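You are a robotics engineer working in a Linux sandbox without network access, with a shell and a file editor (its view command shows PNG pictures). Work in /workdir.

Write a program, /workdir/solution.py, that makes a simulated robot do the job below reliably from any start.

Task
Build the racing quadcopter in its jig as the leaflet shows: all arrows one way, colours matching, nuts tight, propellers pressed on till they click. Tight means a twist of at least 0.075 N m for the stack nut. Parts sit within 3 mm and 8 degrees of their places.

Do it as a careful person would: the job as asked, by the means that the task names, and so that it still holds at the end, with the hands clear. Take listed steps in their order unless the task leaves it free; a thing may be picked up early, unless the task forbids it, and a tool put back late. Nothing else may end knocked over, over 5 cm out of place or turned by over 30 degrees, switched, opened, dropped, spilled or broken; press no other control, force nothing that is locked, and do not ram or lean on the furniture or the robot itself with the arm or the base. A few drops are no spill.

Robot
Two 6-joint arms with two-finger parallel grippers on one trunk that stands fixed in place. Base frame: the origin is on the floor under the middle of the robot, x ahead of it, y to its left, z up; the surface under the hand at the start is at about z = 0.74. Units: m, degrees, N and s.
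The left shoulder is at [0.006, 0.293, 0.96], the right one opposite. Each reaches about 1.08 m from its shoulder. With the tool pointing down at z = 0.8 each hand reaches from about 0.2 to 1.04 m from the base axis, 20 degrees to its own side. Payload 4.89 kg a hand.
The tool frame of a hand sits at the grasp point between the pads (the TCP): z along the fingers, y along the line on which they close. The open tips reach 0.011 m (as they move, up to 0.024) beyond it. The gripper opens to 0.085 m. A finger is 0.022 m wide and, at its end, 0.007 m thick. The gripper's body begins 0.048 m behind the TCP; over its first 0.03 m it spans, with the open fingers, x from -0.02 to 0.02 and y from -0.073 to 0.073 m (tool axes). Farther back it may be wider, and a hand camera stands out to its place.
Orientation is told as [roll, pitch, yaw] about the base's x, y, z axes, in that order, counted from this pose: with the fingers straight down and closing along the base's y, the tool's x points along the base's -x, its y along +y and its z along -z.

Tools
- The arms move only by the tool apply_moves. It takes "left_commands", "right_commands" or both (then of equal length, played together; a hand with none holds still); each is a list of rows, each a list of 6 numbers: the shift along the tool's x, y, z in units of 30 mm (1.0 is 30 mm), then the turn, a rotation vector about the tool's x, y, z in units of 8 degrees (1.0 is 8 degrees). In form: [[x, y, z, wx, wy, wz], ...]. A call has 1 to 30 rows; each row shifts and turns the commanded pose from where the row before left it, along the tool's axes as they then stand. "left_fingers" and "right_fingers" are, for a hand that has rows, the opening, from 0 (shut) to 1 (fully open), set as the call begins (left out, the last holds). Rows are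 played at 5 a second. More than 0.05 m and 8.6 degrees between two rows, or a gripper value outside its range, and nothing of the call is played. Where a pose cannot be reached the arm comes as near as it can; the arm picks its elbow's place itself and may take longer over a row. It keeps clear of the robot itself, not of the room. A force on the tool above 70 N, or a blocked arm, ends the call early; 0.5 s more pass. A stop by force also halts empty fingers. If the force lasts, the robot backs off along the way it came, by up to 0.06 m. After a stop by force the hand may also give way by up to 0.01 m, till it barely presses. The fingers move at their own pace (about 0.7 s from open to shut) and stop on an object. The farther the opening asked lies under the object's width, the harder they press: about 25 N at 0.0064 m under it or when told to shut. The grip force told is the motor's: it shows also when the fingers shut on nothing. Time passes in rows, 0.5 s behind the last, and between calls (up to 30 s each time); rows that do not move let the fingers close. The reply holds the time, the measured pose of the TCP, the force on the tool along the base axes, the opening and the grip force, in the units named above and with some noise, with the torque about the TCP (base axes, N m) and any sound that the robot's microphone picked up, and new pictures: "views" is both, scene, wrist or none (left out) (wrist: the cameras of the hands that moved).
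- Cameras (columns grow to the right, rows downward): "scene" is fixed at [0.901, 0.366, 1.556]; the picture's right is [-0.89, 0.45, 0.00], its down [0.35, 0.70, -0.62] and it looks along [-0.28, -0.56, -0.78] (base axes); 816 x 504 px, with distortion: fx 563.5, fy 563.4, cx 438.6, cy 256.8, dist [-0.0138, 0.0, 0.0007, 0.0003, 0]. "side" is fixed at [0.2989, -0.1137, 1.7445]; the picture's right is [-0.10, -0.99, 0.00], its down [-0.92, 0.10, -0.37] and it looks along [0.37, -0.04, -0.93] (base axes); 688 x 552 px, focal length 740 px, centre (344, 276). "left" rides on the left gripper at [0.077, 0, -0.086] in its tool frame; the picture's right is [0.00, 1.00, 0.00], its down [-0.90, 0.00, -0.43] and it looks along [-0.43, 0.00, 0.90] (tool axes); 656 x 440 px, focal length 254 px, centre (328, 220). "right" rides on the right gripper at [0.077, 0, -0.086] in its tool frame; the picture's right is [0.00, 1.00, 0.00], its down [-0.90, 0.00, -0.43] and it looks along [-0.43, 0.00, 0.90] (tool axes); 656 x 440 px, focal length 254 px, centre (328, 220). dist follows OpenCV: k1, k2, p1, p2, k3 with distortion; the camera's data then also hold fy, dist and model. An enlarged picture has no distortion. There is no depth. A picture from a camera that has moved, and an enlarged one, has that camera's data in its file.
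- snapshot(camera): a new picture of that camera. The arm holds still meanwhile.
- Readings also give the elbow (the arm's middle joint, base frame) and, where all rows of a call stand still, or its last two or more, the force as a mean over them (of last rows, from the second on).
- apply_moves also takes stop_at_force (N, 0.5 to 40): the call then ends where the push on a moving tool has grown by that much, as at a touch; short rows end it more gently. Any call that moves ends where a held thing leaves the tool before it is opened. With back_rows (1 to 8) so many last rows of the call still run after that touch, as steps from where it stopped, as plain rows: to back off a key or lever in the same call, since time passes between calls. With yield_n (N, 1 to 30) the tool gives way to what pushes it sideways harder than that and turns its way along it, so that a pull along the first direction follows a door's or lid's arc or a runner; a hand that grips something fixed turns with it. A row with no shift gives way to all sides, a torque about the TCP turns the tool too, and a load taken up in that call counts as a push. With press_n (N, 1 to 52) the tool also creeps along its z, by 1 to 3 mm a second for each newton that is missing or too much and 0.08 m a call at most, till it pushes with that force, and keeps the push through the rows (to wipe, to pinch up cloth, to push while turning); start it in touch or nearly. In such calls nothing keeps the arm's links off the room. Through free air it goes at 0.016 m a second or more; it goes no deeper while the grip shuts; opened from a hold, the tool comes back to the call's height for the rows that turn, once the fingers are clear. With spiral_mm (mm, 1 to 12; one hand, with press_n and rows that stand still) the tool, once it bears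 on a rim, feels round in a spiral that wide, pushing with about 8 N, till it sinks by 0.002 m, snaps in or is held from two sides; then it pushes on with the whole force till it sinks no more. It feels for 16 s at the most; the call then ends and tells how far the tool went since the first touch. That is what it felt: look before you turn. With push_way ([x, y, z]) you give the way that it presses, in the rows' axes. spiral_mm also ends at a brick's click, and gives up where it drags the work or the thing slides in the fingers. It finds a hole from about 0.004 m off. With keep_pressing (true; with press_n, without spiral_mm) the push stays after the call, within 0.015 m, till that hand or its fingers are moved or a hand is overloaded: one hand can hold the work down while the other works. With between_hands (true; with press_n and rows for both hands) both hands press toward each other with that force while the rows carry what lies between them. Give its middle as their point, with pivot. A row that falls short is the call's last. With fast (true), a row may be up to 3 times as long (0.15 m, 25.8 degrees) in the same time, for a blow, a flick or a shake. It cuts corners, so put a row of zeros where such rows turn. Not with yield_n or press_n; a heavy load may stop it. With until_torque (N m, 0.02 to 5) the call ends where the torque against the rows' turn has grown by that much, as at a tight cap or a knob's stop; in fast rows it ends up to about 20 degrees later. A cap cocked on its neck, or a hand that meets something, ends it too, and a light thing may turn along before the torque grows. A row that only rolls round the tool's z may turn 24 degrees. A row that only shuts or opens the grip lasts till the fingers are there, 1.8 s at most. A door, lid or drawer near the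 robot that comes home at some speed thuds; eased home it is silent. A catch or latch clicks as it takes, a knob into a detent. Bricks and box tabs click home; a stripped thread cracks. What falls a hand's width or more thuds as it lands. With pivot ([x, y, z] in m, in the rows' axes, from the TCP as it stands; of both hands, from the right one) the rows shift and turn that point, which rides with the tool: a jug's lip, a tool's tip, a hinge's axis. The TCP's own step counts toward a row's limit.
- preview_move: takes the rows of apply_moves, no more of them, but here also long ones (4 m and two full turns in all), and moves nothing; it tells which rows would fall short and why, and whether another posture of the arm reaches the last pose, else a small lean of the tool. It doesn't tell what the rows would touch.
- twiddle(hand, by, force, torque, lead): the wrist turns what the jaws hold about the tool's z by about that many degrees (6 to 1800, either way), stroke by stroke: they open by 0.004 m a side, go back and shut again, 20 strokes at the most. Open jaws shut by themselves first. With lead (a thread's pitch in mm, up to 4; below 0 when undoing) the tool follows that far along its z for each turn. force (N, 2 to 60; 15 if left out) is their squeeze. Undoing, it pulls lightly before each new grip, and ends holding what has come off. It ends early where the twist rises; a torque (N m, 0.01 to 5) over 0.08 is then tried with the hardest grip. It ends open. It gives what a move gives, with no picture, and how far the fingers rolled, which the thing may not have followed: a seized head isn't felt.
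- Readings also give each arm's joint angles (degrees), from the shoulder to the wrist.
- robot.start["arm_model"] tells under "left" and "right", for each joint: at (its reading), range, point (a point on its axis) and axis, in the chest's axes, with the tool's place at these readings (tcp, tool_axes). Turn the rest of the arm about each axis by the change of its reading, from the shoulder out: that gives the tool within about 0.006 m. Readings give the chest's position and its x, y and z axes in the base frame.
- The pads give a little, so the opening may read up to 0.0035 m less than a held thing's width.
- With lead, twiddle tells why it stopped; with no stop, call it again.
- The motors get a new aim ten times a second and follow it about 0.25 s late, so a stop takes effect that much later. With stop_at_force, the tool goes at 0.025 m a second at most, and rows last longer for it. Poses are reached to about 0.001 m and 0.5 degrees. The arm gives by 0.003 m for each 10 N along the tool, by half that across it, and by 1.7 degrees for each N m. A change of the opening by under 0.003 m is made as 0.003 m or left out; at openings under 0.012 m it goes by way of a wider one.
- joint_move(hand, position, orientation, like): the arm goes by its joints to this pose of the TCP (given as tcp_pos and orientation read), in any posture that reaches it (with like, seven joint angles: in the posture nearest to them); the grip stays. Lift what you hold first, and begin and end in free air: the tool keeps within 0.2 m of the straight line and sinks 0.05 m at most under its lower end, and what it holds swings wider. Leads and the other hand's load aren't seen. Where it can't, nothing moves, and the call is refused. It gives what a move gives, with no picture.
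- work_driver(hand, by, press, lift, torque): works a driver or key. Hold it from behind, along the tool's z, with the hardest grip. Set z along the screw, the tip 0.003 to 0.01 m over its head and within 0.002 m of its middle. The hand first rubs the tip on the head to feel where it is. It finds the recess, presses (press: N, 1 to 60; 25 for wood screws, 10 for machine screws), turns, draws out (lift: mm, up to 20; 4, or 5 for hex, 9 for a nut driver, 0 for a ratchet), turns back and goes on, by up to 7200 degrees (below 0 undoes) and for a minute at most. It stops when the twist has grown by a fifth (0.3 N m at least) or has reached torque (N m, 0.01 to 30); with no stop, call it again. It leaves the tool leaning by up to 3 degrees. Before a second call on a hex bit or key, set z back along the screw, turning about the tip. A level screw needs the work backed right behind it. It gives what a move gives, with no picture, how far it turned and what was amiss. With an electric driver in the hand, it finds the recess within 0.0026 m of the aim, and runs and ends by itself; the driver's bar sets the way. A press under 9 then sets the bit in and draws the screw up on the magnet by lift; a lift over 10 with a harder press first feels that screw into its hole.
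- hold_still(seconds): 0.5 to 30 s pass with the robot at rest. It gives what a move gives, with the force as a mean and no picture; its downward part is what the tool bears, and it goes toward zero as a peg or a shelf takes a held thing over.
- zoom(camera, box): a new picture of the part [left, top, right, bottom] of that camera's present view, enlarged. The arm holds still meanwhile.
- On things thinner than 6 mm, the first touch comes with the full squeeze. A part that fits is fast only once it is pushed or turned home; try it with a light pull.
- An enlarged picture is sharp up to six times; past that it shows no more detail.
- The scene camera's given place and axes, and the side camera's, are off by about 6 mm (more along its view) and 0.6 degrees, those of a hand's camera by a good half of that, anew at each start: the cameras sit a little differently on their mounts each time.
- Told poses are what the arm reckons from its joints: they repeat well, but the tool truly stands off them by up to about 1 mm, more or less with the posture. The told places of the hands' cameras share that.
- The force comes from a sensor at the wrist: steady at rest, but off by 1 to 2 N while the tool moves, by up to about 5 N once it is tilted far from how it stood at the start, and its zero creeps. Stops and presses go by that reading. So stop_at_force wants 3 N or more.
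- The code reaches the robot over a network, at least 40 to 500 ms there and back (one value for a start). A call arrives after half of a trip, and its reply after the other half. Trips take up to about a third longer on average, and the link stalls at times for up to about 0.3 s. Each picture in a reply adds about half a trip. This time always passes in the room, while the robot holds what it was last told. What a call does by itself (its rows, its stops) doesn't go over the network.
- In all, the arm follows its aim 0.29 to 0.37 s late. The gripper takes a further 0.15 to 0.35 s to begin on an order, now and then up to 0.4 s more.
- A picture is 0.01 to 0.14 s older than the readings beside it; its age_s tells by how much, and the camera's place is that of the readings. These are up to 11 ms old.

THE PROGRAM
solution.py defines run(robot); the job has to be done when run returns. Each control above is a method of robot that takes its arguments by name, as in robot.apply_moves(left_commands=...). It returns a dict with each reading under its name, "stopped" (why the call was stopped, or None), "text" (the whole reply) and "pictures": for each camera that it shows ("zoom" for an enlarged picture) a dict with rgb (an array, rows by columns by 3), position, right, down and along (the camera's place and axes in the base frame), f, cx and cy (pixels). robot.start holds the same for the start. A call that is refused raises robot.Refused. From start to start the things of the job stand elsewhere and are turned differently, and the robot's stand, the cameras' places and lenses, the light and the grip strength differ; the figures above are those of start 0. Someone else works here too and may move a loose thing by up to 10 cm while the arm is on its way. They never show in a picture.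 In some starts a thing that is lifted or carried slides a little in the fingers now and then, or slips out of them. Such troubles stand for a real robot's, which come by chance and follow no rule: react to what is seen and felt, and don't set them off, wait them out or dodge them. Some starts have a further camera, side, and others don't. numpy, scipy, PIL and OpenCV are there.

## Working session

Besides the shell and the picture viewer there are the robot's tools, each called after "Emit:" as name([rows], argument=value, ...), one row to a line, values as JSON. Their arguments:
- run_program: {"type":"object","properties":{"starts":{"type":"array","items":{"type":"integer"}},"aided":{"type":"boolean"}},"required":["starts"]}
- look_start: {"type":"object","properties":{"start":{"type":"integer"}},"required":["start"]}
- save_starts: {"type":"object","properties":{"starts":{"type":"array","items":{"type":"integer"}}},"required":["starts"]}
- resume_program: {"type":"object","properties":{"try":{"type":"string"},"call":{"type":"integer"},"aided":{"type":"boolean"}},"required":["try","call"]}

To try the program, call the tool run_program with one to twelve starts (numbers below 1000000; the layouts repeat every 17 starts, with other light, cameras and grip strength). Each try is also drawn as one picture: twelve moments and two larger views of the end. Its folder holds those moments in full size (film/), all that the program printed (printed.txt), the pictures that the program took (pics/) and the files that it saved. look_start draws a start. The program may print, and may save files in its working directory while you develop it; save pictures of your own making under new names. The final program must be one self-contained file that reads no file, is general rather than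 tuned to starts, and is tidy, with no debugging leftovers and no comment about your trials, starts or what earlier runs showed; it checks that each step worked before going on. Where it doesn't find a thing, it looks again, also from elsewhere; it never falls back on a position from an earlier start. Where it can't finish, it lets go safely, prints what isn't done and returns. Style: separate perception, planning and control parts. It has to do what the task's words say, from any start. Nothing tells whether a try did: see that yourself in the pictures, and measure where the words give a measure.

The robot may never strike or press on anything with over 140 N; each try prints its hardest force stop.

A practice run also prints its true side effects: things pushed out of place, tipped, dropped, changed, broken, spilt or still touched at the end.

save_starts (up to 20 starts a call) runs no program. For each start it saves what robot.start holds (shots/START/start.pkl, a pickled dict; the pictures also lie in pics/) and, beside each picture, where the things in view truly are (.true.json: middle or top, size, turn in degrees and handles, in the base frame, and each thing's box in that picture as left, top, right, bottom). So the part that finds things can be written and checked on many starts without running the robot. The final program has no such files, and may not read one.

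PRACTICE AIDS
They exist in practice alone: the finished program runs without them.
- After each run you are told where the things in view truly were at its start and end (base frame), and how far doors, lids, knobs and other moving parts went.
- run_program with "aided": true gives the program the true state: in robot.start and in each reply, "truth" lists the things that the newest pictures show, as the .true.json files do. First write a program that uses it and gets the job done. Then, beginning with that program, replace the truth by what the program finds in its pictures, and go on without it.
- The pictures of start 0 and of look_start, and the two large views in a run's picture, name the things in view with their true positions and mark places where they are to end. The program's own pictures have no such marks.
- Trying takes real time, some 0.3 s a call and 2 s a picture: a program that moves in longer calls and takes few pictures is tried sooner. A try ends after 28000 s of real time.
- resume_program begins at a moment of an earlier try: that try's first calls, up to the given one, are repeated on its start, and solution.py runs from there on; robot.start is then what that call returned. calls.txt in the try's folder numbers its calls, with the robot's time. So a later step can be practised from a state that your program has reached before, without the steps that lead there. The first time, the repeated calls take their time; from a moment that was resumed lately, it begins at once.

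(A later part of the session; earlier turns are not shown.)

Emit:
run_program(starts=[0], aided=true)

```text
start 0: the program ran to its end; ended at 194 s after 126 calls; force stops 0; side effects: none; picture: runs/004_start0/film.png
truly, at the start (base frame, m): bottom plate middle [0.818, -0.085, 0.766], turned -101.0 degrees; motor arm middle [0.456, -0.094, 0.755], turned 73.0 degrees; spacer sleeve middle [0.622, 0.19, 0.746], turned -41.0 degrees; motor arm middle [0.688, 0.129, 0.755], turned -86.0 degrees; spacer sleeve middle [0.783, -0.298, 0.746], turned 159.0 degrees; motor arm middle [0.815, 0.016, 0.755], turned 11.0 degrees; spacer sleeve middle [0.721, -0.066, 0.746], turned -89.0 degrees; motor arm middle [0.613, -0.024, 0.755], turned -8.0 degrees; spacer sleeve middle [0.803, 0.102, 0.746], turned -28.0 degrees; speed controller middle [0.745, -0.362, 0.744], turned -91.0 degrees; flight controller middle [0.788, -0.449, 0.746], turned -178.0 degrees; top plate middle [0.493, -0.365, 0.747], turned 21.0 degrees; push-on propeller middle [0.617, -0.438, 0.746], turned 162.0 degrees; stack nut middle [0.688, -0.591, 0.746], turned -9.0 degrees; push-on propeller middle [0.532, -0.556, 0.746], turned 167.0 degrees; stack nut middle [0.543, -0.186, 0.746], turned -10.0 degrees
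truly, at the end (base frame, m): bottom plate middle [0.818, -0.085, 0.766], turned -101.0 degrees; motor arm middle [0.456, -0.094, 0.755], turned 73.0 degrees; spacer sleeve middle [0.622, 0.19, 0.746], turned -41.0 degrees; motor arm middle [0.688, 0.129, 0.755], turned -86.0 degrees; spacer sleeve middle [0.783, -0.298, 0.746], turned 159.0 degrees; motor arm middle [0.815, 0.016, 0.755], turned 11.0 degrees; spacer sleeve middle [0.721, -0.066, 0.746], turned -89.0 degrees; motor arm middle [0.613, -0.024, 0.755], turned -8.0 degrees; spacer sleeve middle [0.803, 0.102, 0.746], turned -28.0 degrees; speed controller middle [0.745, -0.362, 0.744], turned -91.0 degrees; flight controller middle [0.788, -0.449, 0.746], turned -178.0 degrees; top plate middle [0.493, -0.365, 0.747], turned 21.0 degrees; push-on propeller middle [0.617, -0.438, 0.746], turned 162.0 degrees; stack nut middle [0.688, -0.591, 0.746], turned -9.0 degrees; push-on propeller middle [0.532, -0.556, 0.746], turned 167.0 degrees; stack nut middle [0.543, -0.186, 0.746], turned -10.0 degrees
0, -69.9] [-0.4, 0.8, -0.2] 0.0852 0.1 None
 128.7 [ 0.788 -0.449  0.83 ] [0.7875, -0.4484, 0.8307] [-0.1, -45.1, -4.7] [-2.3, -0.5, -0.3] 0.0852 0.2 None
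 131.0 [ 0.788 -0.449  0.88 ] [0.788, -0.4485, 0.8808] [0.0, 0.0, 0.1] [0.0, 0.2, -0.7] 0.0852 0.0 None
 133.9 [ 0.493 -0.365  0.84 ] [0.493, -0.365, 0.8405] [0.0, 0.1, 0.1] [0.5, 0.2, 0.3] 0.0852 0.0 None
 137.0 [ 0.493 -0.365  0.84 ] [0.4928, -0.3655, 0.8405] [0.0, 0.1, 70.1] [-0.1, -0.1, 0.6] 0.0852 0.1 None
 141.8 [ 0.493 -0.365  0.84 ] [0.4928, -0.3655, 0.8407] [-0.1, 0.1, -69.7] [0.5, 0.5, -0.5] 0.0852 0.0 None
 145.1 [ 0.493 -0.365  0.83 ] [0.4931, -0.365, 0.8305] [0.0, -45.2, -4.9] [-2.7, -0.5, -0.8] 0.0852 0.1 None
 147.1 [ 0.493 -0.365  0.88 ] [0.4926, -0.3653, 0.8813] [0.0, 0.0, 0.1] [0.7, 0.8, 0.4] 0.0852 0.1 None
 149.3 [ 0.617 -0.438  0.84 ] [0.6169, -0.4383, 0.8402] [0.0, 0.1, 0.1] [-0.6, 0.5, 0.1] 0.0852 0.0 None
 152.3 [ 0.617 -0.438  0.84 ] [0.617, -0.4382, 0.8404] [0.1, 0.1, 70.1] [-1.0, 0.5, -0.1] 0.0852 0.0 None
 157.2 [ 0.617 -0.438  0.84 ] [0.6171, -0.4381, 0.8405] [0.0, 0.0, -69.9] [-0.9, 0.7, 0.4] 0.0852 0.1 None
 160.4 [ 0.617 -0.438  0.83 ] [0.6163, -0.4378, 0.8315] [0.0, -45.2, -4.9] [-2.5, 0.5, 0.0] 0.0852 0.1 None
 162.5 [ 0.617 -0.438  0.88 ] [0.6172, -0.4383, 0.8804] [0.0, 0.1, 0.2] [-0.9, 0.6, 0.0] 0.0852 0.0 None
 165.1 [ 0.783 -0.298  0.84 ] [0.783, -0.2973, 0.8407] [0.0, 0.1, 0.2] [-0.7, -0.2, 0.7] 0.0852 0.0 None
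 168.1 [ 0.783 -0.298  0.84 ] [0.783, -0.2976, 0.8407] [0.1, 0.1, 70.1] [-0.4, 0.6, 0.4] 0.0852 0.1 None
 172.9 [ 0.783 -0.298  0.84 ] [0.7829, -0.2976, 0.8405] [0.0, 0.1, -69.9] [0.2, -0.1, 0.2] 0.0852 0.1 None
 176.2 [ 0.783 -0.298  0.83 ] [0.7821, -0.2976, 0.8315] [0.0, -45.1, -5.0] [-1.7, 0.3, -0.1] 0.0852 0.1 None
 178.3 [ 0.783 -0.298  0.88 ] [0.783, -0.2977, 0.881] [0.3, -0.2, 0.3] [0.0, 0.3, -0.7] 0.0852 0.1 None
 181.0 [ 0.543 -0.186  0.84 ] [0.5426, -0.1863, 0.8412] [0.3, -0.2, 0.3] [0.7, 0.4, 0.0] 0.0852 0.1 None
 184.1 [ 0.543 -0.186  0.84 ] [0.5424, -0.1862, 0.8412] [-0.1, -0.2, 70.2] [-0.1, -0.1, -0.2] 0.0852 0.0 None
 188.9 [ 0.543 -0.186  0.84 ] [0.5425, -0.1861, 0.8412] [0.0, 0.0, -69.8] [0.1, 0.1, 0.2] 0.0852 0.0 None
 192.2 [ 0.543 -0.186  0.83 ] [0.5427, -0.1858, 0.8315] [-0.2, -45.1, -4.7] [-2.1, -0.4, 0.1] 0.0852 0.1 None
 194.2 [ 0.543 -0.186  0.88 ] [0.5428, -0.1862, 0.8813] [0.0, 0.0, 0.2] [-0.8, 0.3, -0.5] 0.0852 0.2 None
real 151.8251988887787
['stopped', 'text', '1.94 times; it has an f, cx and cy of its own', 'truth', 'pictures']
```

```bash
cd /workdir; head -36 runs/004_start0/printed.txt; python3 - <<'E'
import pickle,numpy as np,cv2
L=pickle.load(open('runs/004_start0/log.pkl','rb'))
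print(len(L),L[0]['pic'].keys(), L[3]['pic']['position'],L[3]['pic']['right'])
ims=[l['pic']['rgb'] for l in L]
sel=[24,28,32,36,40,44,48,52,2]
cv2.imwrite('/tmp/m.png',np.vstack([np.hstack([ims[j] for j in sel[i:i+3]]) for i in range(0,9,3)])[:,:,::-1])
E
```

```text
 2.6 [0.5  0.35 1.1 ] [0.4999, 0.3497, 1.1002] [-0.1, -0.1, 0.1] [0.1, -0.1, 0.2] 0.0852 0.1 None
 4.9 [ 0.66 -0.2   0.9 ] [0.6594, -0.2001, 0.8999] [-0.1, 0.1, 0.0] [-0.2, 0.2, 0.1] 0.0852 0.1 None
hold 6.0 [ 0.66 -0.2   0.9 ] [0.6593, -0.2002, 0.8998] [0.0, 0.0, 0.0] [-0.2, 0.0, -0.1] 0.0852 0.1 None
hold 7.0 [ 0.66 -0.2   0.9 ] [0.6593, -0.2002, 0.8998] [0.0, 0.0, 0.0] [-0.2, -0.4, -0.2] 0.0852 0.2 None
hold 8.1 [ 0.66 -0.2   0.9 ] [0.6593, -0.2002, 0.8998] [0.0, 0.0, 0.0] [0.0, -0.4, 0.2] 0.0852 0.0 None
 9.1 [ 0.6602 -0.2     0.9   ] [0.6593, -0.2002, 0.8998] [0.0, 0.0, 0.0] [0.0, 0.0, -0.1] 0.0852 0.0 None
 10.0 [ 0.6604 -0.2     0.9   ] [0.6593, -0.2002, 0.8998] [0.0, 0.0, 0.0] [-0.1, 0.0, 0.1] 0.0852 0.1 None
 11.0 [ 0.6606 -0.2     0.9   ] [0.6601, -0.2006, 0.9002] [0.0, 0.0, 0.0] [-0.4, -0.3, 0.0] 0.0852 0.0 None
 11.9 [ 0.6608 -0.2     0.9   ] [0.6601, -0.2005, 0.9002] [0.0, 0.0, 0.0] [-0.6, -0.5, -0.3] 0.0852 0.0 None
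 12.9 [ 0.6604 -0.2     0.9   ] [0.6601, -0.2005, 0.9002] [0.0, 0.0, 0.0] [-0.4, 0.0, -0.1] 0.0852 0.1 None
 13.8 [ 0.66 -0.2   0.9 ] [0.6591, -0.2003, 0.9] [0.0, 0.0, 0.0] [-1.1, -0.4, 0.3] 0.0852 0.1 None
real 7.6304731369018555
 15.2 [ 0.675 -0.195  0.93 ] [0.674, -0.1947, 0.93] [0.0, 0.0, 0.0] [-0.5, 0.6, 0.0] 0.0852 0.1 None
 17.0 [ 0.675 -0.195  0.85 ] [0.6747, -0.1951, 0.8502] [0.0, 0.0, 0.0] [0.2, 1.5, -0.1] 0.0852 0.0 None
 19.1 [ 0.675 -0.195  0.86 ] [0.6747, -0.1947, 0.8599] [0.1, -24.9, 0.0] [-0.3, 0.8, -0.1] 0.0852 0.0 None
 22.5 [ 0.675 -0.195  0.93 ] [0.6746, -0.1951, 0.9302] [0.0, 0.0, -80.0] [-0.6, 0.0, 0.0] 0.0852 0.0 None
 24.4 [ 0.675 -0.195  0.85 ] [0.6748, -0.1952, 0.8498] [0.0, 0.0, -80.0] [0.0, 0.6, 0.5] 0.0852 0.0 None
 26.4 [ 0.675 -0.195  0.86 ] [0.6748, -0.1949, 0.86] [0.1, -24.7, -80.0] [-0.7, -0.7, 0.2] 0.0852 0.0 None
 29.9 [ 0.675 -0.195  0.93 ] [0.6746, -0.1951, 0.9303] [0.1, 0.2, -160.0] [-0.5, -0.2, 0.4] 0.0852 0.0 None
 31.7 [ 0.675 -0.195  0.85 ] [0.6748, -0.1952, 0.8497] [0.1, 0.2, -159.9] [-0.2, 0.3, 0.0] 0.0852 0.1 None
 33.8 [ 0.675 -0.195  0.86 ] [0.6748, -0.1951, 0.8601] [0.0, -25.0, -160.0] [0.4, 0.6, 0.9] 0.0852 0.1 None
 37.2 [ 0.675 -0.195  0.93 ] [0.6744, -0.1951, 0.9301] [0.1, 0.0, -79.9] [-0.4, 0.7, 0.1] 0.0852 0.0 None
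 39.1 [ 0.675 -0.195  0.85 ] [0.6746, -0.1951, 0.8499] [0.1, -0.1, -79.9] [0.0, 0.2, 0.1] 0.0852 0.0 None
 41.2 [ 0.675 -0.195  0.86 ] [0.6749, -0.1948, 0.8605] [0.1, -24.7, -79.9] [-1.2, 0.7, 0.5] 0.0852 0.0 None
 44.6 [ 0.675 -0.195  0.93 ] [0.6745, -0.1953, 0.9301] [0.0, -0.1, 0.1] [0.1, 0.6, 0.0] 0.0852 0.0 None
 46.5 [ 0.675 -0.195  0.85 ] [0.675, -0.195, 0.8504] [0.0, -0.1, 0.1] [-0.5, 0.1, 0.9] 0.0852 0.1 None
 48.6 [ 0.675 -0.195  0.86 ] [0.6746, -0.1954, 0.8601] [0.1, -25.2, 0.2] [-1.6, -0.4, -0.1] 0.0852 0.1 None
 52.0 [ 0.675 -0.195  0.93 ] [0.6748, -0.1953, 0.9299] [0.0, 0.1, 80.0] [-0.4, 0.3, -0.4] 0.0852 0.1 None
 53.9 [ 0.675 -0.195  0.85 ] [0.6744, -0.1952, 0.8497] [0.0, 0.1, 80.0] [-0.9, 0.5, 0.1] 0.0852 0.2 None
 55.9 [ 0.675 -0.195  0.86 ] [0.6748, -0.195, 0.8607] [-0.2, -25.1, 80.2] [0.4, 0.2, -0.8] 0.0852 0.0 None
 59.2 [ 0.675 -0.195  0.93 ] [0.6745, -0.1954, 0.9304] [0.2, -0.2, 149.8] [-0.1, -0.1, -0.7] 0.0852 0.1 None
 61.0 [ 0.675 -0.195  0.85 ] [0.6744, -0.195, 0.8499] [0.2, -0.2, 149.8] [0.1, 0.8, 0.3] 0.0852 0.1 None
 63.1 [ 0.675 -0.195  0.86 ] [0.6744, -0.1955, 0.8603] [0.1, -25.1, 149.9] [0.7, 0.9, -0.5] 0.0852 0.0 None
real 48.48272228240967
 67.7 [ 0.66 -0.2   0.9 ] [0.6602, -0.1999, 0.8999] [-0.1, 0.0, 0.1] [0.2, 0.5, -0.3] 0.0852 0.0 None
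 70.1 [ 0.818 -0.085  0.84 ] [0.8171, -0.0846, 0.8396] [-0.1, 0.0, 0.2] [-0.5, -0.5, 0.7] 0.0852 0.1 None
53 dict_keys(['position', 'right', 'down', 'along', 'f', 'cx', 'cy', 'age_s', 'rgb']) [ 0.6616 -0.119   1.0164] [9.847e-01 1.744e-01 5.000e-04]
```

View /tmp/m.png

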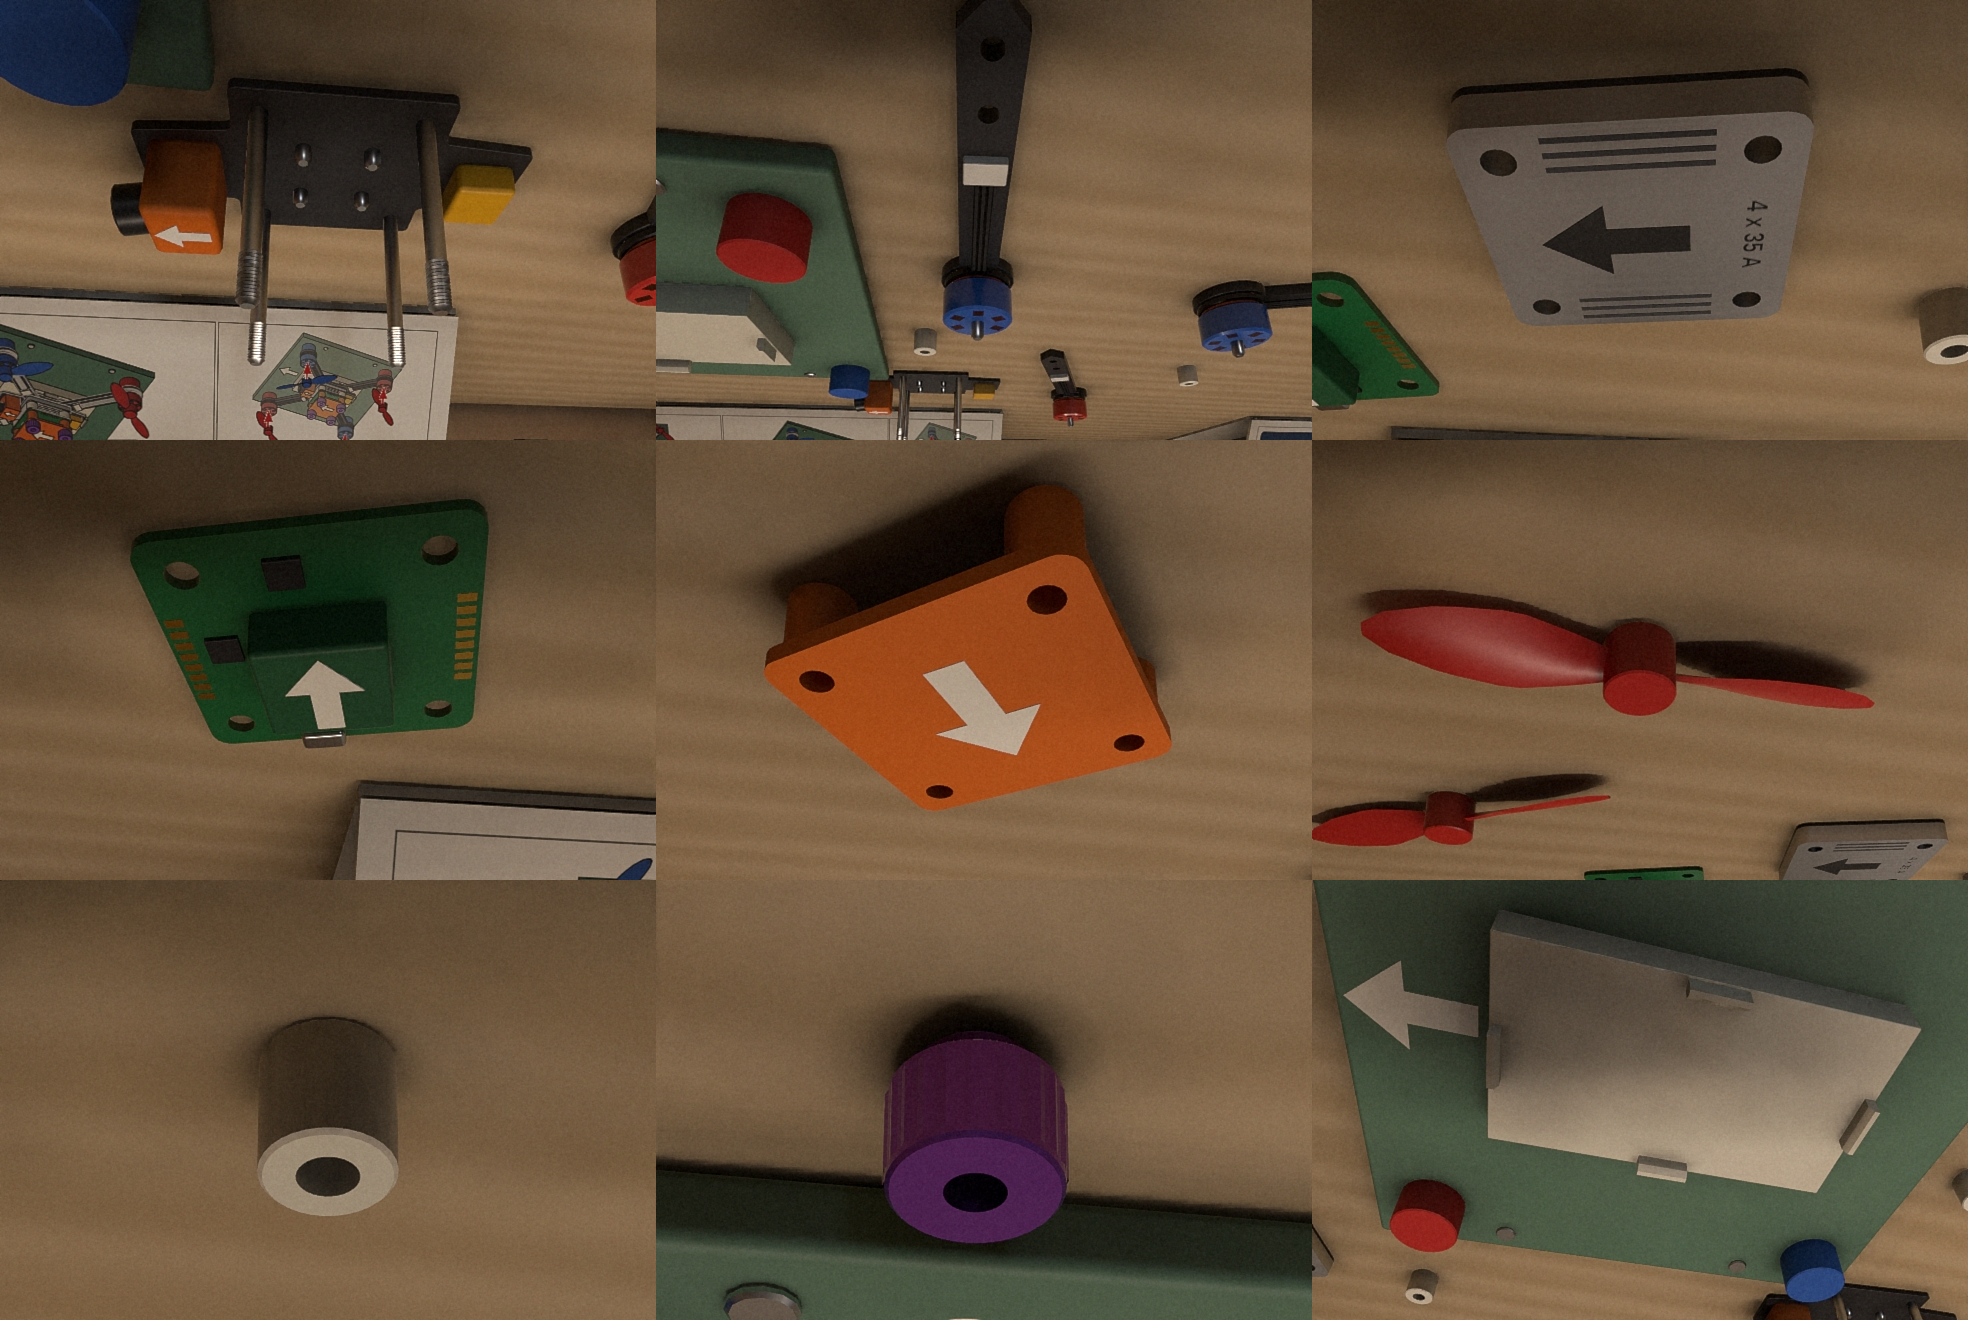

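```bash
cd /workdir; mkdir -p src
cat > src/10_geometry.py <<'E'
# ======================================================================================
# Geometry: poses are 4 x 4 matrices, lengths are in mm and angles in degrees
# ======================================================================================

def pose(x=0.0, y=0.0, z=0.0, yaw=0.0):
    c, s = math.cos(math.radians(yaw)), math.sin(math.radians(yaw))
    return np.array([[c, -s, 0, x], [s, c, 0, y], [0, 0, 1, z], [0, 0, 0, 1.0]])


def nudge(step):
    """The pose of a shift (first three numbers) and a rotation vector (last three)."""
    result = np.eye(4)
    result[:3, :3] = cv2.Rodrigues(np.radians(np.asarray(step[3:], float)))[0]
    result[:3, 3] = step[:3]
    return result


def step_of(frame):
    """The inverse of nudge."""
    turn = Rotation.from_matrix(frame[:3, :3]).as_rotvec(degrees=True)
    return np.concatenate([frame[:3, 3], turn])


def inverse(frame):
    result = np.eye(4)
    result[:3, :3] = frame[:3, :3].T
    result[:3, 3] = -frame[:3, :3].T @ frame[:3, 3]
    return result


def apply(frame, points):
    return np.asarray(points, float) @ frame[:3, :3].T + frame[:3, 3]


def yaw_of(frame):
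    return math.degrees(math.atan2(frame[1, 0] - frame[0, 1], frame[0, 0] + frame[1, 1]))


def tilt_of(frame):
    return math.degrees(math.acos(np.clip(frame[2, 2], -1, 1)))


def wrap(angle):
    return (angle + 180.0) % 360.0 - 180.0


def raised(frame, height):
    return pose(z=height) @ frame


def levelled(frame, z):
    return pose(frame[0, 3], frame[1, 3], z, yaw_of(frame))


def apart(a, b):
    """The level distance between two poses."""
    return float(np.hypot(*(a[:2, 3] - b[:2, 3])))


def unit(vectors):
    return vectors / np.maximum(np.linalg.norm(vectors, axis=-1, keepdims=True), 1e-9)
E
cat > dev/dv.py <<'E'
import math, pickle, sys, time, numpy as np, cv2
from scipy.spatial.transform import Rotation
exec(open('/workdir/src/10_geometry.py').read())
def camT(p):
    T=np.eye(4); R=np.stack([p['right'],p['down'],p['along']],1); u,s,vt=np.linalg.svd(R); T[:3,:3]=u@vt; T[:3,3]=np.array(p['position'])*1000; return T
def ortho(p,F,hx,hy,res,cal=np.eye(4),grid=10):
    C=inverse(camT(p)@cal)@F
    xs=np.arange(-hx,hx,res); ys=np.arange(hy,-hy,-res)
    X,Y=np.meshgrid(xs,ys)
    d=apply(C,np.stack([X,Y,X*0],-1))
    u=p['cx']-.5+p['f']*d[...,0]/d[...,2]; v=p['cy']-.5+p['f']*d[...,1]/d[...,2]
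    im=cv2.remap(p['rgb'],u.astype('f4'),v.astype('f4'),cv2.INTER_LINEAR)
    im=(255*(im/255.)**0.7).astype('u1')
    if grid:
        o=im.copy()
        for x in np.arange(-(hx//grid)*grid,hx,grid):
            i=int(round((x+hx)/res)); o[:,min(i,o.shape[1]-1)]=(255,255,0) if x==0 else (0,255,255)
        for y in np.arange(-(hy//grid)*grid,hy,grid):
            i=int(round((hy-y)/res)); o[min(i,o.shape[0]-1)]=(255,255,0) if y==0 else (0,255,255)
        im=(0.7*im+0.3*o).astype('u1')
    return im
def mont(ims,n,path='/tmp/m.png'):
    ims=list(ims); h=max(i.shape[0] for i in ims); w=max(i.shape[1] for i in ims)
    ims=[np.pad(i,((0,h-i.shape[0]),(0,w-i.shape[1]),(0,0))) for i in ims]
    while len(ims)%n: ims.append(ims[0]*0)
    cv2.imwrite(path,np.vstack([np.hstack(ims[i:i+n]) for i in range(0,len(ims),n)])[:,:,::-1])
E
cd dev; python3 - <<'E'
from dv import *
L=pickle.load(open('../runs/004_start0/log.pkl','rb'))
mont([ortho(L[i]['pic'],pose(675,-195,760,-101.5),110,110,0.3) for i in (0,6)],2)
E
```

```text
(no output)
```

View /tmp/m.png

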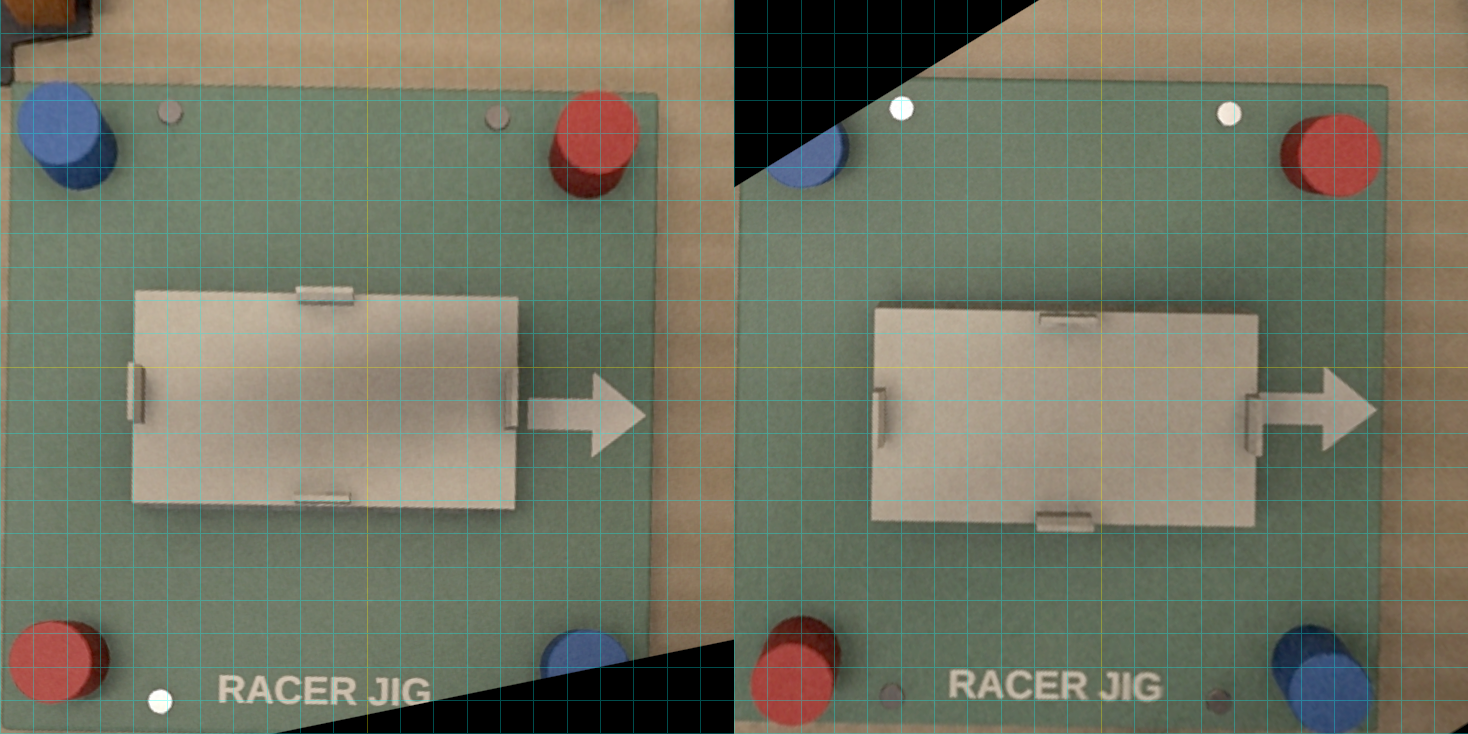

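```bash
cd /workdir; cat > src/30_edges.py <<'E'
# ======================================================================================
# Perception: pictures, and fitting the parts' outlines to the edges in them
# ======================================================================================

class View:
    """A picture with its camera's pose and the boxes (the fingers) that hide things in it."""

    def __init__(self, picture, correction=None, blinds=()):
        axes = np.stack([picture["right"], picture["down"], picture["along"]], axis=1)
        left, _, right = np.linalg.svd(axes)
        self.told = np.eye(4)
        self.told[:3, :3] = left @ right
        self.told[:3, 3] = 1000.0 * np.asarray(picture["position"])
        self.frame = self.told if correction is None else self.told @ correction
        self.rgb = np.asarray(picture["rgb"])
        self.f = float(picture["f"])
        self.centre = np.array([picture["cx"] - 0.5, picture["cy"] - 0.5])
        self.blinds = list(blinds)
        self._blurred = {}

    def blurred(self, sigma):
        sigma = 0.7 * 2.0 ** max(0, round(math.log2(sigma / 0.7)))
        if sigma not in self._blurred:
            self._blurred[sigma] = cv2.GaussianBlur(self.rgb.astype(np.float32), (0, 0), sigma)
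        return self._blurred[sigma]

    def pixels(self, in_camera):
        return self.centre + self.f * in_camera[..., :2] / np.maximum(in_camera[..., 2:], 1.0)

    def project(self, points):
        return self.pixels(apply(inverse(self.frame), points))

    def on_level(self, pixels, z):
        """Where the rays through these pixels meet the level z."""
        flat = (np.asarray(pixels, float) - self.centre) / self.f
        rays = np.concatenate([flat, np.ones_like(flat[..., :1])], -1) @ self.frame[:3, :3].T
        eye = self.frame[:3, 3]
        return eye + rays * ((z - eye[2]) / np.minimum(rays[..., 2:], -1e-3))

    def density(self, point):
        """Pixels for each mm at this point."""
        return self.f / max(apply(inverse(self.frame), point)[2], 1.0)

    def shows(self, points, border=3.0):
        height, width = self.rgb.shape[:2]
        uv = self.project(points)
        shown = ((uv > border) & (uv < [width - 1 - border, height - 1 - border])).all(-1)
        for frame, half in self.blinds:
            local = inverse(frame)
            eye = apply(local, self.frame[:3, 3])
            rays = apply(local, points) - eye
            rays[np.abs(rays) < 1e-6] = 1e-6
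            first, second = (-half - eye) / rays, (half - eye) / rays
            enter = np.minimum(first, second).max(-1)
            leave = np.maximum(first, second).min(-1)
            shown &= ~((enter < leave) & (enter < 1.0) & (leave > 0.0))
        return shown

    def sample(self, pixels, sigma=0.7):
        flat = np.asarray(pixels, np.float32).reshape(-1, 2)
        rows = -(-len(flat) // 1024)
        grid = np.zeros((rows * 1024, 2), np.float32)
        grid[:len(flat)] = flat
        colours = cv2.remap(self.blurred(sigma), grid.reshape(rows, 1024, 2), None,
                            cv2.INTER_LINEAR, borderMode=cv2.BORDER_REPLICATE)
        return colours.reshape(-1, 3)[:len(flat)].reshape(*np.shape(pixels)[:-1], 3)


def edge_strength(inner, outer, shade):
    """The contrast between the colours on an edge's two sides; shade tells the lighter side."""
    level = 0.5 * (inner + outer).mean(-1) + 25.0
    change = (inner - outer) / level[..., None]
    light = change.mean(-1)
    tint = inner / (inner.mean(-1, keepdims=True) + 12.0) \
        - outer / (outer.mean(-1, keepdims=True) + 12.0)
    strength = np.sqrt(light ** 2 + 0.5 * (tint ** 2).sum(-1))
    return np.where(light * shade < 0, 0.0, strength)


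def seek_edges(view, pixels, normals, shade, reach):
    """For each pixel, how far along its normal the best edge lies, and how strong that is."""
    step = max(0.75, reach / 7.0)
    count = max(3, math.ceil(reach / step))
    offsets = step * np.arange(-count - 2, count + 3)
    tangents = normals[:, ::-1] * [1, -1]
    line = pixels[:, None] + offsets[None, :, None] * normals[:, None]
    profile = sum(view.sample(line + along * step * tangents[:, None], step)
                  for along in (-3.0, -1.5, 0.0, 1.5, 3.0)) / 5.0
    strength = edge_strength(profile[:, :-2], profile[:, 2:], shade[:, None])
    before, middle, after = strength[:, :-2], strength[:, 1:-1], strength[:, 2:]
    offsets = offsets[2:-2]
    merit = np.sqrt(middle) * (1.0 - 0.5 * (offsets / offsets[-1]) ** 2)
    best = np.where((middle >= before) & (middle >= after), merit, 0.0).argmax(1)
    rows = np.arange(len(pixels))
    a, b, c = before[rows, best], middle[rows, best], after[rows, best]
    peak = (b >= a) & (b >= c)
    between = np.where(peak, 0.5 * (c - a) / np.maximum(2 * b - a - c, 1e-6), 0.0)
    return offsets[best] + step * between, np.where(peak, b, 0.0)


def image_edges(view, edges, frame):
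    """The pixels and outward normals of edges that stand at frame in the camera's axes."""
    points = apply(frame, edges.points)
    pixels = view.pixels(points)
    tangents = unit(view.pixels(points + 0.1 * edges.tangents @ frame[:3, :3].T) - pixels)
    return pixels, tangents[:, ::-1] * [-1, 1]


def fit_edges(views, outline, frames, spread, reaches):
    """Finds the parameters with which the outline lies on the edges in all the views.

    frames(parameters) gives the outline's pose in each camera's axes. The parameters are
    expected within spread of zero; reaches are the widths of the search, round by round (mm).
    Returns the parameters, their deviations, and the share of the outline that met an edge."""
    spread = np.asarray(spread, float)
    values = np.zeros(len(spread))
    deviation, share = spread, 0.0
    for reach in reaches:
        now = frames(values)
        varied = [frames(values + 1e-3 * row) for row in np.eye(len(values))]
        slopes, gaps, trust, fine = [], [], [], []
        for index, view in enumerate(views):
            edges = outline.seen(view, view.frame @ now[index])
            if len(edges.points) < 4:
                continue
            pixels, normals = image_edges(view, edges, now[index])
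            density = view.f / np.median(apply(now[index], edges.points)[:, 2])
            gap, strength = seek_edges(view, pixels, normals, edges.shade, reach * density)
            slope = [((view.pixels(apply(other[index], edges.points)) - pixels) * normals).sum(1)
                     for other in varied]
            slopes.append(np.stack(slope, 1) / 1e-3 / density)
            gaps.append(gap / density)
            trust.append(np.clip((strength - FAINT_EDGE) / (3 * FAINT_EDGE), 0.0, 1.0))
            fine.append(np.full(len(gap), max(0.08, 0.5 / density)))
        if not gaps:
            return values, spread, 0.0
        slopes, gaps, trust, fine = map(np.concatenate, (slopes, gaps, trust, fine))
        change = np.zeros(len(values))
        for scale in (0.6, 0.4, 0.25, 0.15, 0.15):
            noise = np.maximum(scale * reach, fine)
            weight = trust / (1.0 + ((gaps - slopes @ change) / noise) ** 2) ** 2 / noise ** 2 / 3
            normal = slopes.T @ (slopes * weight[:, None]) + np.diag(spread ** -2.0)
            change = np.linalg.solve(normal, slopes.T @ (weight * gaps) - values / spread ** 2)
        values = values + change
        deviation = np.sqrt(np.diag(np.linalg.inv(normal)))
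        share = float(np.mean((np.abs(gaps - slopes @ change) < 2.2 * fine) & (trust > 0.1)))
    return values, deviation, share
E
cat > src/20_outline.py <<'E'
# ======================================================================================
# Outlines: the edges of a thing that show in a picture
# ======================================================================================

LIGHTER, EITHER, DARKER = 1, 0, -1      # the inside of an edge, against its outside
NEAR, ALWAYS, FAR = 1, 0, -1            # on which side of the thing an edge shows
FAINT_EDGE = 0.025

Edges = namedtuple("Edges", "points tangents shade side")


def edges_of(points, tangents, shade, side):
    count = len(points)
    return Edges(np.asarray(points, float), unit(np.asarray(tangents, float)),
                 np.full(count, float(shade)), np.full(count, float(side)))


def joined(pieces):
    return Edges(*(np.concatenate(column) for column in zip(*pieces)))


def line(start, end, shade=EITHER, side=ALWAYS, gap=2.0):
    """A straight edge, with the inside on its left."""
    start, end = np.asarray(start, float), np.asarray(end, float)
    count = max(2, round(np.linalg.norm(end - start) / gap))
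    points = start + np.outer((np.arange(count) + 1.0) / (count + 1.0), end - start)
    return edges_of(points, np.tile(end - start, (count, 1)), shade, side)


def polygon(corners, z, shade=EITHER, side=ALWAYS, gap=2.0):
    return joined([line((*a, z), (*b, z), shade, side, gap)
                   for a, b in zip(corners, [*corners[1:], corners[0]])])


def rectangle(x0, x1, half_width, z, shade=EITHER, side=ALWAYS, gap=2.0, trim=0.0):
    y = half_width
    ends = [((x0 + trim, -y), (x1 - trim, -y)), ((x1, trim - y), (x1, y - trim)),
            ((x1 - trim, y), (x0 + trim, y)), ((x0, y - trim), (x0, trim - y))]
    return joined([line((*a, z), (*b, z), shade, side, gap) for a, b in ends])


def arrow(tail, neck, tip, shaft, head, z, shade, gap=1.5):
    return polygon([(tail, -shaft), (neck, -shaft), (neck, -head), (tip, 0), (neck, head),
                    (neck, shaft), (tail, shaft)], z, shade, gap=gap)


def circle(x, y, z, radius, shade=EITHER, side=ALWAYS, count=20):
    turn = (np.arange(count) + 0.5) * 2 * np.pi / count
    c, s, zero = np.cos(turn), np.sin(turn), np.zeros(count)
    return edges_of(np.stack([x + radius * c, y + radius * s, z + zero], 1),
                    np.stack([-s, c, zero], 1), shade, side)


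class Outline:
    """Fixed edges, and upright rods (x, y, radius, foot, top) whose edges move with the view."""

    def __init__(self, pieces, rods=()):
        self.edges = joined(pieces)
        self.rods = list(rods)

    def seen(self, view, frame):
        """The edges that the view shows of a thing standing at frame."""
        eye = apply(inverse(frame), view.frame[:3, 3])
        pieces = [self.edges]
        for x, y, radius, foot, top in self.rods:
            way = unit(np.array([eye[0] - x, eye[1] - y]))
            dx, dy = -way[1] * radius, way[0] * radius
            pieces.append(line((x + dx, y + dy, foot), (x + dx, y + dy, top), gap=1.0))
            pieces.append(line((x - dx, y - dy, top), (x - dx, y - dy, foot), gap=1.0))
        edges = joined(pieces)
        outward = np.cross(edges.tangents, [0.0, 0.0, 1.0])
        facing = (unit(eye - edges.points) * outward).sum(1)
        keep = (edges.side == ALWAYS) | (facing * edges.side > 0.05)
        keep &= view.shows(apply(frame, edges.points))
        return Edges(*(column[keep] for column in edges))
E
cat >> dev/dv.py <<'E'
from collections import namedtuple
exec(open('/workdir/src/20_outline.py').read())
exec(open('/workdir/src/30_edges.py').read())
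def draw(view,outline,F,gam=0.7,col=(0,255,0),im=None):
    if im is None: im=(255*(view.rgb/255.)**gam).astype('u1')
    e=outline.seen(view,F)
    for u in view.project(apply(F,e.points)):
        i,j=int(round(u[1])),int(round(u[0])); im[i,j]=col; im[i:i+2,j]=col; im[i,j:j+2]=col
    return im
def fitgeo(views,build,P,fixed=(),reaches=(4,3,2,1.5,1,.7,.5,.4,.4),cal=None,sig={}):
    """build(P)->(outline,F). P dict; camera params c0..c5. Point counts must not vary."""
    P=dict(P); keys=[k for k in P if k not in fixed]; P0=dict(P)
    for reach in reaches:
        def cams(Q): return nudge([Q['c%d'%i] for i in range(6)]) if 'c0' in Q else cal
        o,F=build(P); S=[];G=[];Tr=[];V=[]
        alts=[]
        for k in keys:
            Q=dict(P);Q[k]+=1e-4; alts.append((build(Q),cams(Q)))
        for vi,v in enumerate(views):
            v.frame=v.told@cams(P)
            shows=v.shows; v.shows=lambda p:np.ones(len(p),bool)
            def alle(o,F):
                s=o.edges.side; o.edges=o.edges._replace(side=s*0); e=o.seen(v,F); o.edges=o.edges._replace(side=s)
                sd=np.zeros(len(e.points)); sd[:len(s)]=s
                return e._replace(side=sd)
            e=alle(o,F); al=[alle(*a[0]) for a in alts]; del v.shows
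            eye=apply(inverse(F),v.frame[:3,3]); fac=(unit(eye-e.points)*np.cross(e.tangents,[0,0,1.])).sum(1)
            keep=((e.side==0)|(fac*e.side>0.05))&v.shows(apply(F,e.points))
            T=inverse(v.frame)@F
            px,n=image_edges(v,e,T); den=v.f/np.median(apply(T,e.points)[:,2])
            g,st=seek_edges(v,px,n,e.shade,reach*den)
            sl=np.stack([((v.pixels(apply(inverse(v.told@a[1])@a[0][1],ea.points))-px)*n).sum(1) if len(ea.points)==len(px) else px[:,0]*0 for a,ea in zip(alts,al)],1)/1e-4/den
            S.append(sl[keep]);G.append(g[keep]/den);Tr.append(np.clip((st[keep]-.025)/.075,0,1));V.append(np.full(keep.sum(),vi))
        S,G,Tr,V=map(np.concatenate,(S,G,Tr,V)); ch=np.zeros(len(keys))
        sp=np.array([sig.get(k,5.) for k in keys]); x=np.array([P[k]-P0[k] for k in keys])
        for sc in (.6,.4,.25,.2,.2):
            nz=max(sc*reach,.1); w=Tr/(1+((G-S@ch)/nz)**2)**2/nz**2/3
            N=S.T@(S*w[:,None])+np.diag(sp**-2); ch=np.linalg.solve(N,S.T@(w*G)-x/sp**2)
        for k,c in zip(keys,ch): P[k]+=c
    r=G-S@ch; dev=np.sqrt(np.diag(np.linalg.inv(N)))
    print(' '.join(f'{k}={P[k]:.2f}({d:.2f})' for k,d in zip(keys,dev)))
    print('med|r| per view',np.round([np.median(np.abs(r[(V==i)&(Tr>.3)])) for i in range(len(views))],2))
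    for v in views: v.frame=v.told@cams(P)
    return P
E
cd dev; cat > g1.py <<'E'
from dv import *
L=pickle.load(open('../runs/004_start0/log.pkl','rb'))
V=[View(l['pic']) for l in L if l['tag']=='jig']
def build(P):
    g=type('o',(),P)
    ps=[line((g.x0+1,-g.hw,g.zb),(-11,-g.hw,g.zb),1),line((11,-g.hw,g.zb),(g.x1-1,-g.hw,g.zb),1),line((-11,g.hw,g.zb),(g.x0+1,g.hw,g.zb),1),line((g.x1-1,g.hw,g.zb),(11,g.hw,g.zb),1),
        line((g.x1,-30,g.zb),(g.x1,-11,g.zb),1),line((g.x1,11,g.zb),(g.x1,30,g.zb),1),line((g.x0,30,g.zb),(g.x0,11,g.zb),1),line((g.x0,-11,g.zb),(g.x0,-30,g.zb),1),
        polygon([(62,-g.sh),(g.neck,-g.sh),(g.neck,-g.hd),(g.tip,0),(g.neck,g.hd),(g.neck,g.sh),(62,g.sh)],g.z0,1)]
    for a in(1,-1):
        for b in (1,-1):
            ps+=[circle(a*g.pp,b*g.pp,g.zp,g.rp,0,FAR,30),circle(a*g.pp,b*g.pp,g.z0,g.rp,0,NEAR,30),circle(a*g.sx,b*g.sy,g.zs,g.rs)]
    return Outline(ps),pose(g.X,g.Y,740,g.yaw)
P=dict(X=665,Y=-184,yaw=-102.5,x0=-58,x1=55,hw=31,zb=22,sh=4.5,neck=75,hd=12,tip=91,z0=10,pp=78,zp=25,rp=12,sx=47,sy=85,zs=11,rs=3.5,**{'c%d'%i:0. for i in range(6)})
geo=[k for k in P if k not in('X','Y','yaw') and k[0]!='c']
P=fitgeo(V,build,P,fixed=geo,reaches=(8,6,4,3))
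P=fitgeo(V,build,P)
pickle.dump(P,open('jigP.pkl','wb'))
mont([draw(V[i],*build(P)) for i in (0,1,2,6,16,20)],3)
E
python3 g1.py
```

```text
X=664.99(0.03) Y=-181.99(0.05) yaw=-102.62(0.09) c0=0.32(0.15) c1=-2.01(0.14) c2=3.86(0.10) c3=0.14(0.03) c4=-0.06(0.04) c5=0.20(0.08)
med|r| per view [0.34 0.18 0.3  0.4  0.2  0.29 0.42 0.26 0.34 0.36 0.24 0.38 0.36 0.37
 0.32 0.25 0.12 0.21 0.37 0.3  0.14]
X=665.31(0.01) Y=-180.86(0.01) yaw=-102.67(0.02) x0=-56.21(0.03) x1=56.18(0.03) hw=31.13(0.02) zb=21.71(0.06) sh=4.50(5.00) neck=75.00(5.00) hd=17.98(0.06) tip=97.49(0.06) z0=9.33(0.07) pp=78.09(0.03) zp=24.45(0.07) rp=11.80(0.02) sx=47.95(0.03) sy=87.43(0.04) zs=10.50(0.07) rs=0.00(0.01) c0=0.57(0.03) c1=-2.33(0.06) c2=3.85(0.06) c3=0.09(0.01) c4=-0.12(0.01) c5=0.20(0.02)
med|r| per view [0.1  0.05 0.12 0.07 0.07 0.06 0.06 0.19 0.11 0.17 0.03 0.15 0.09 0.25
 0.12 0.11 0.09 0.18 0.08 0.24 0.09]
```

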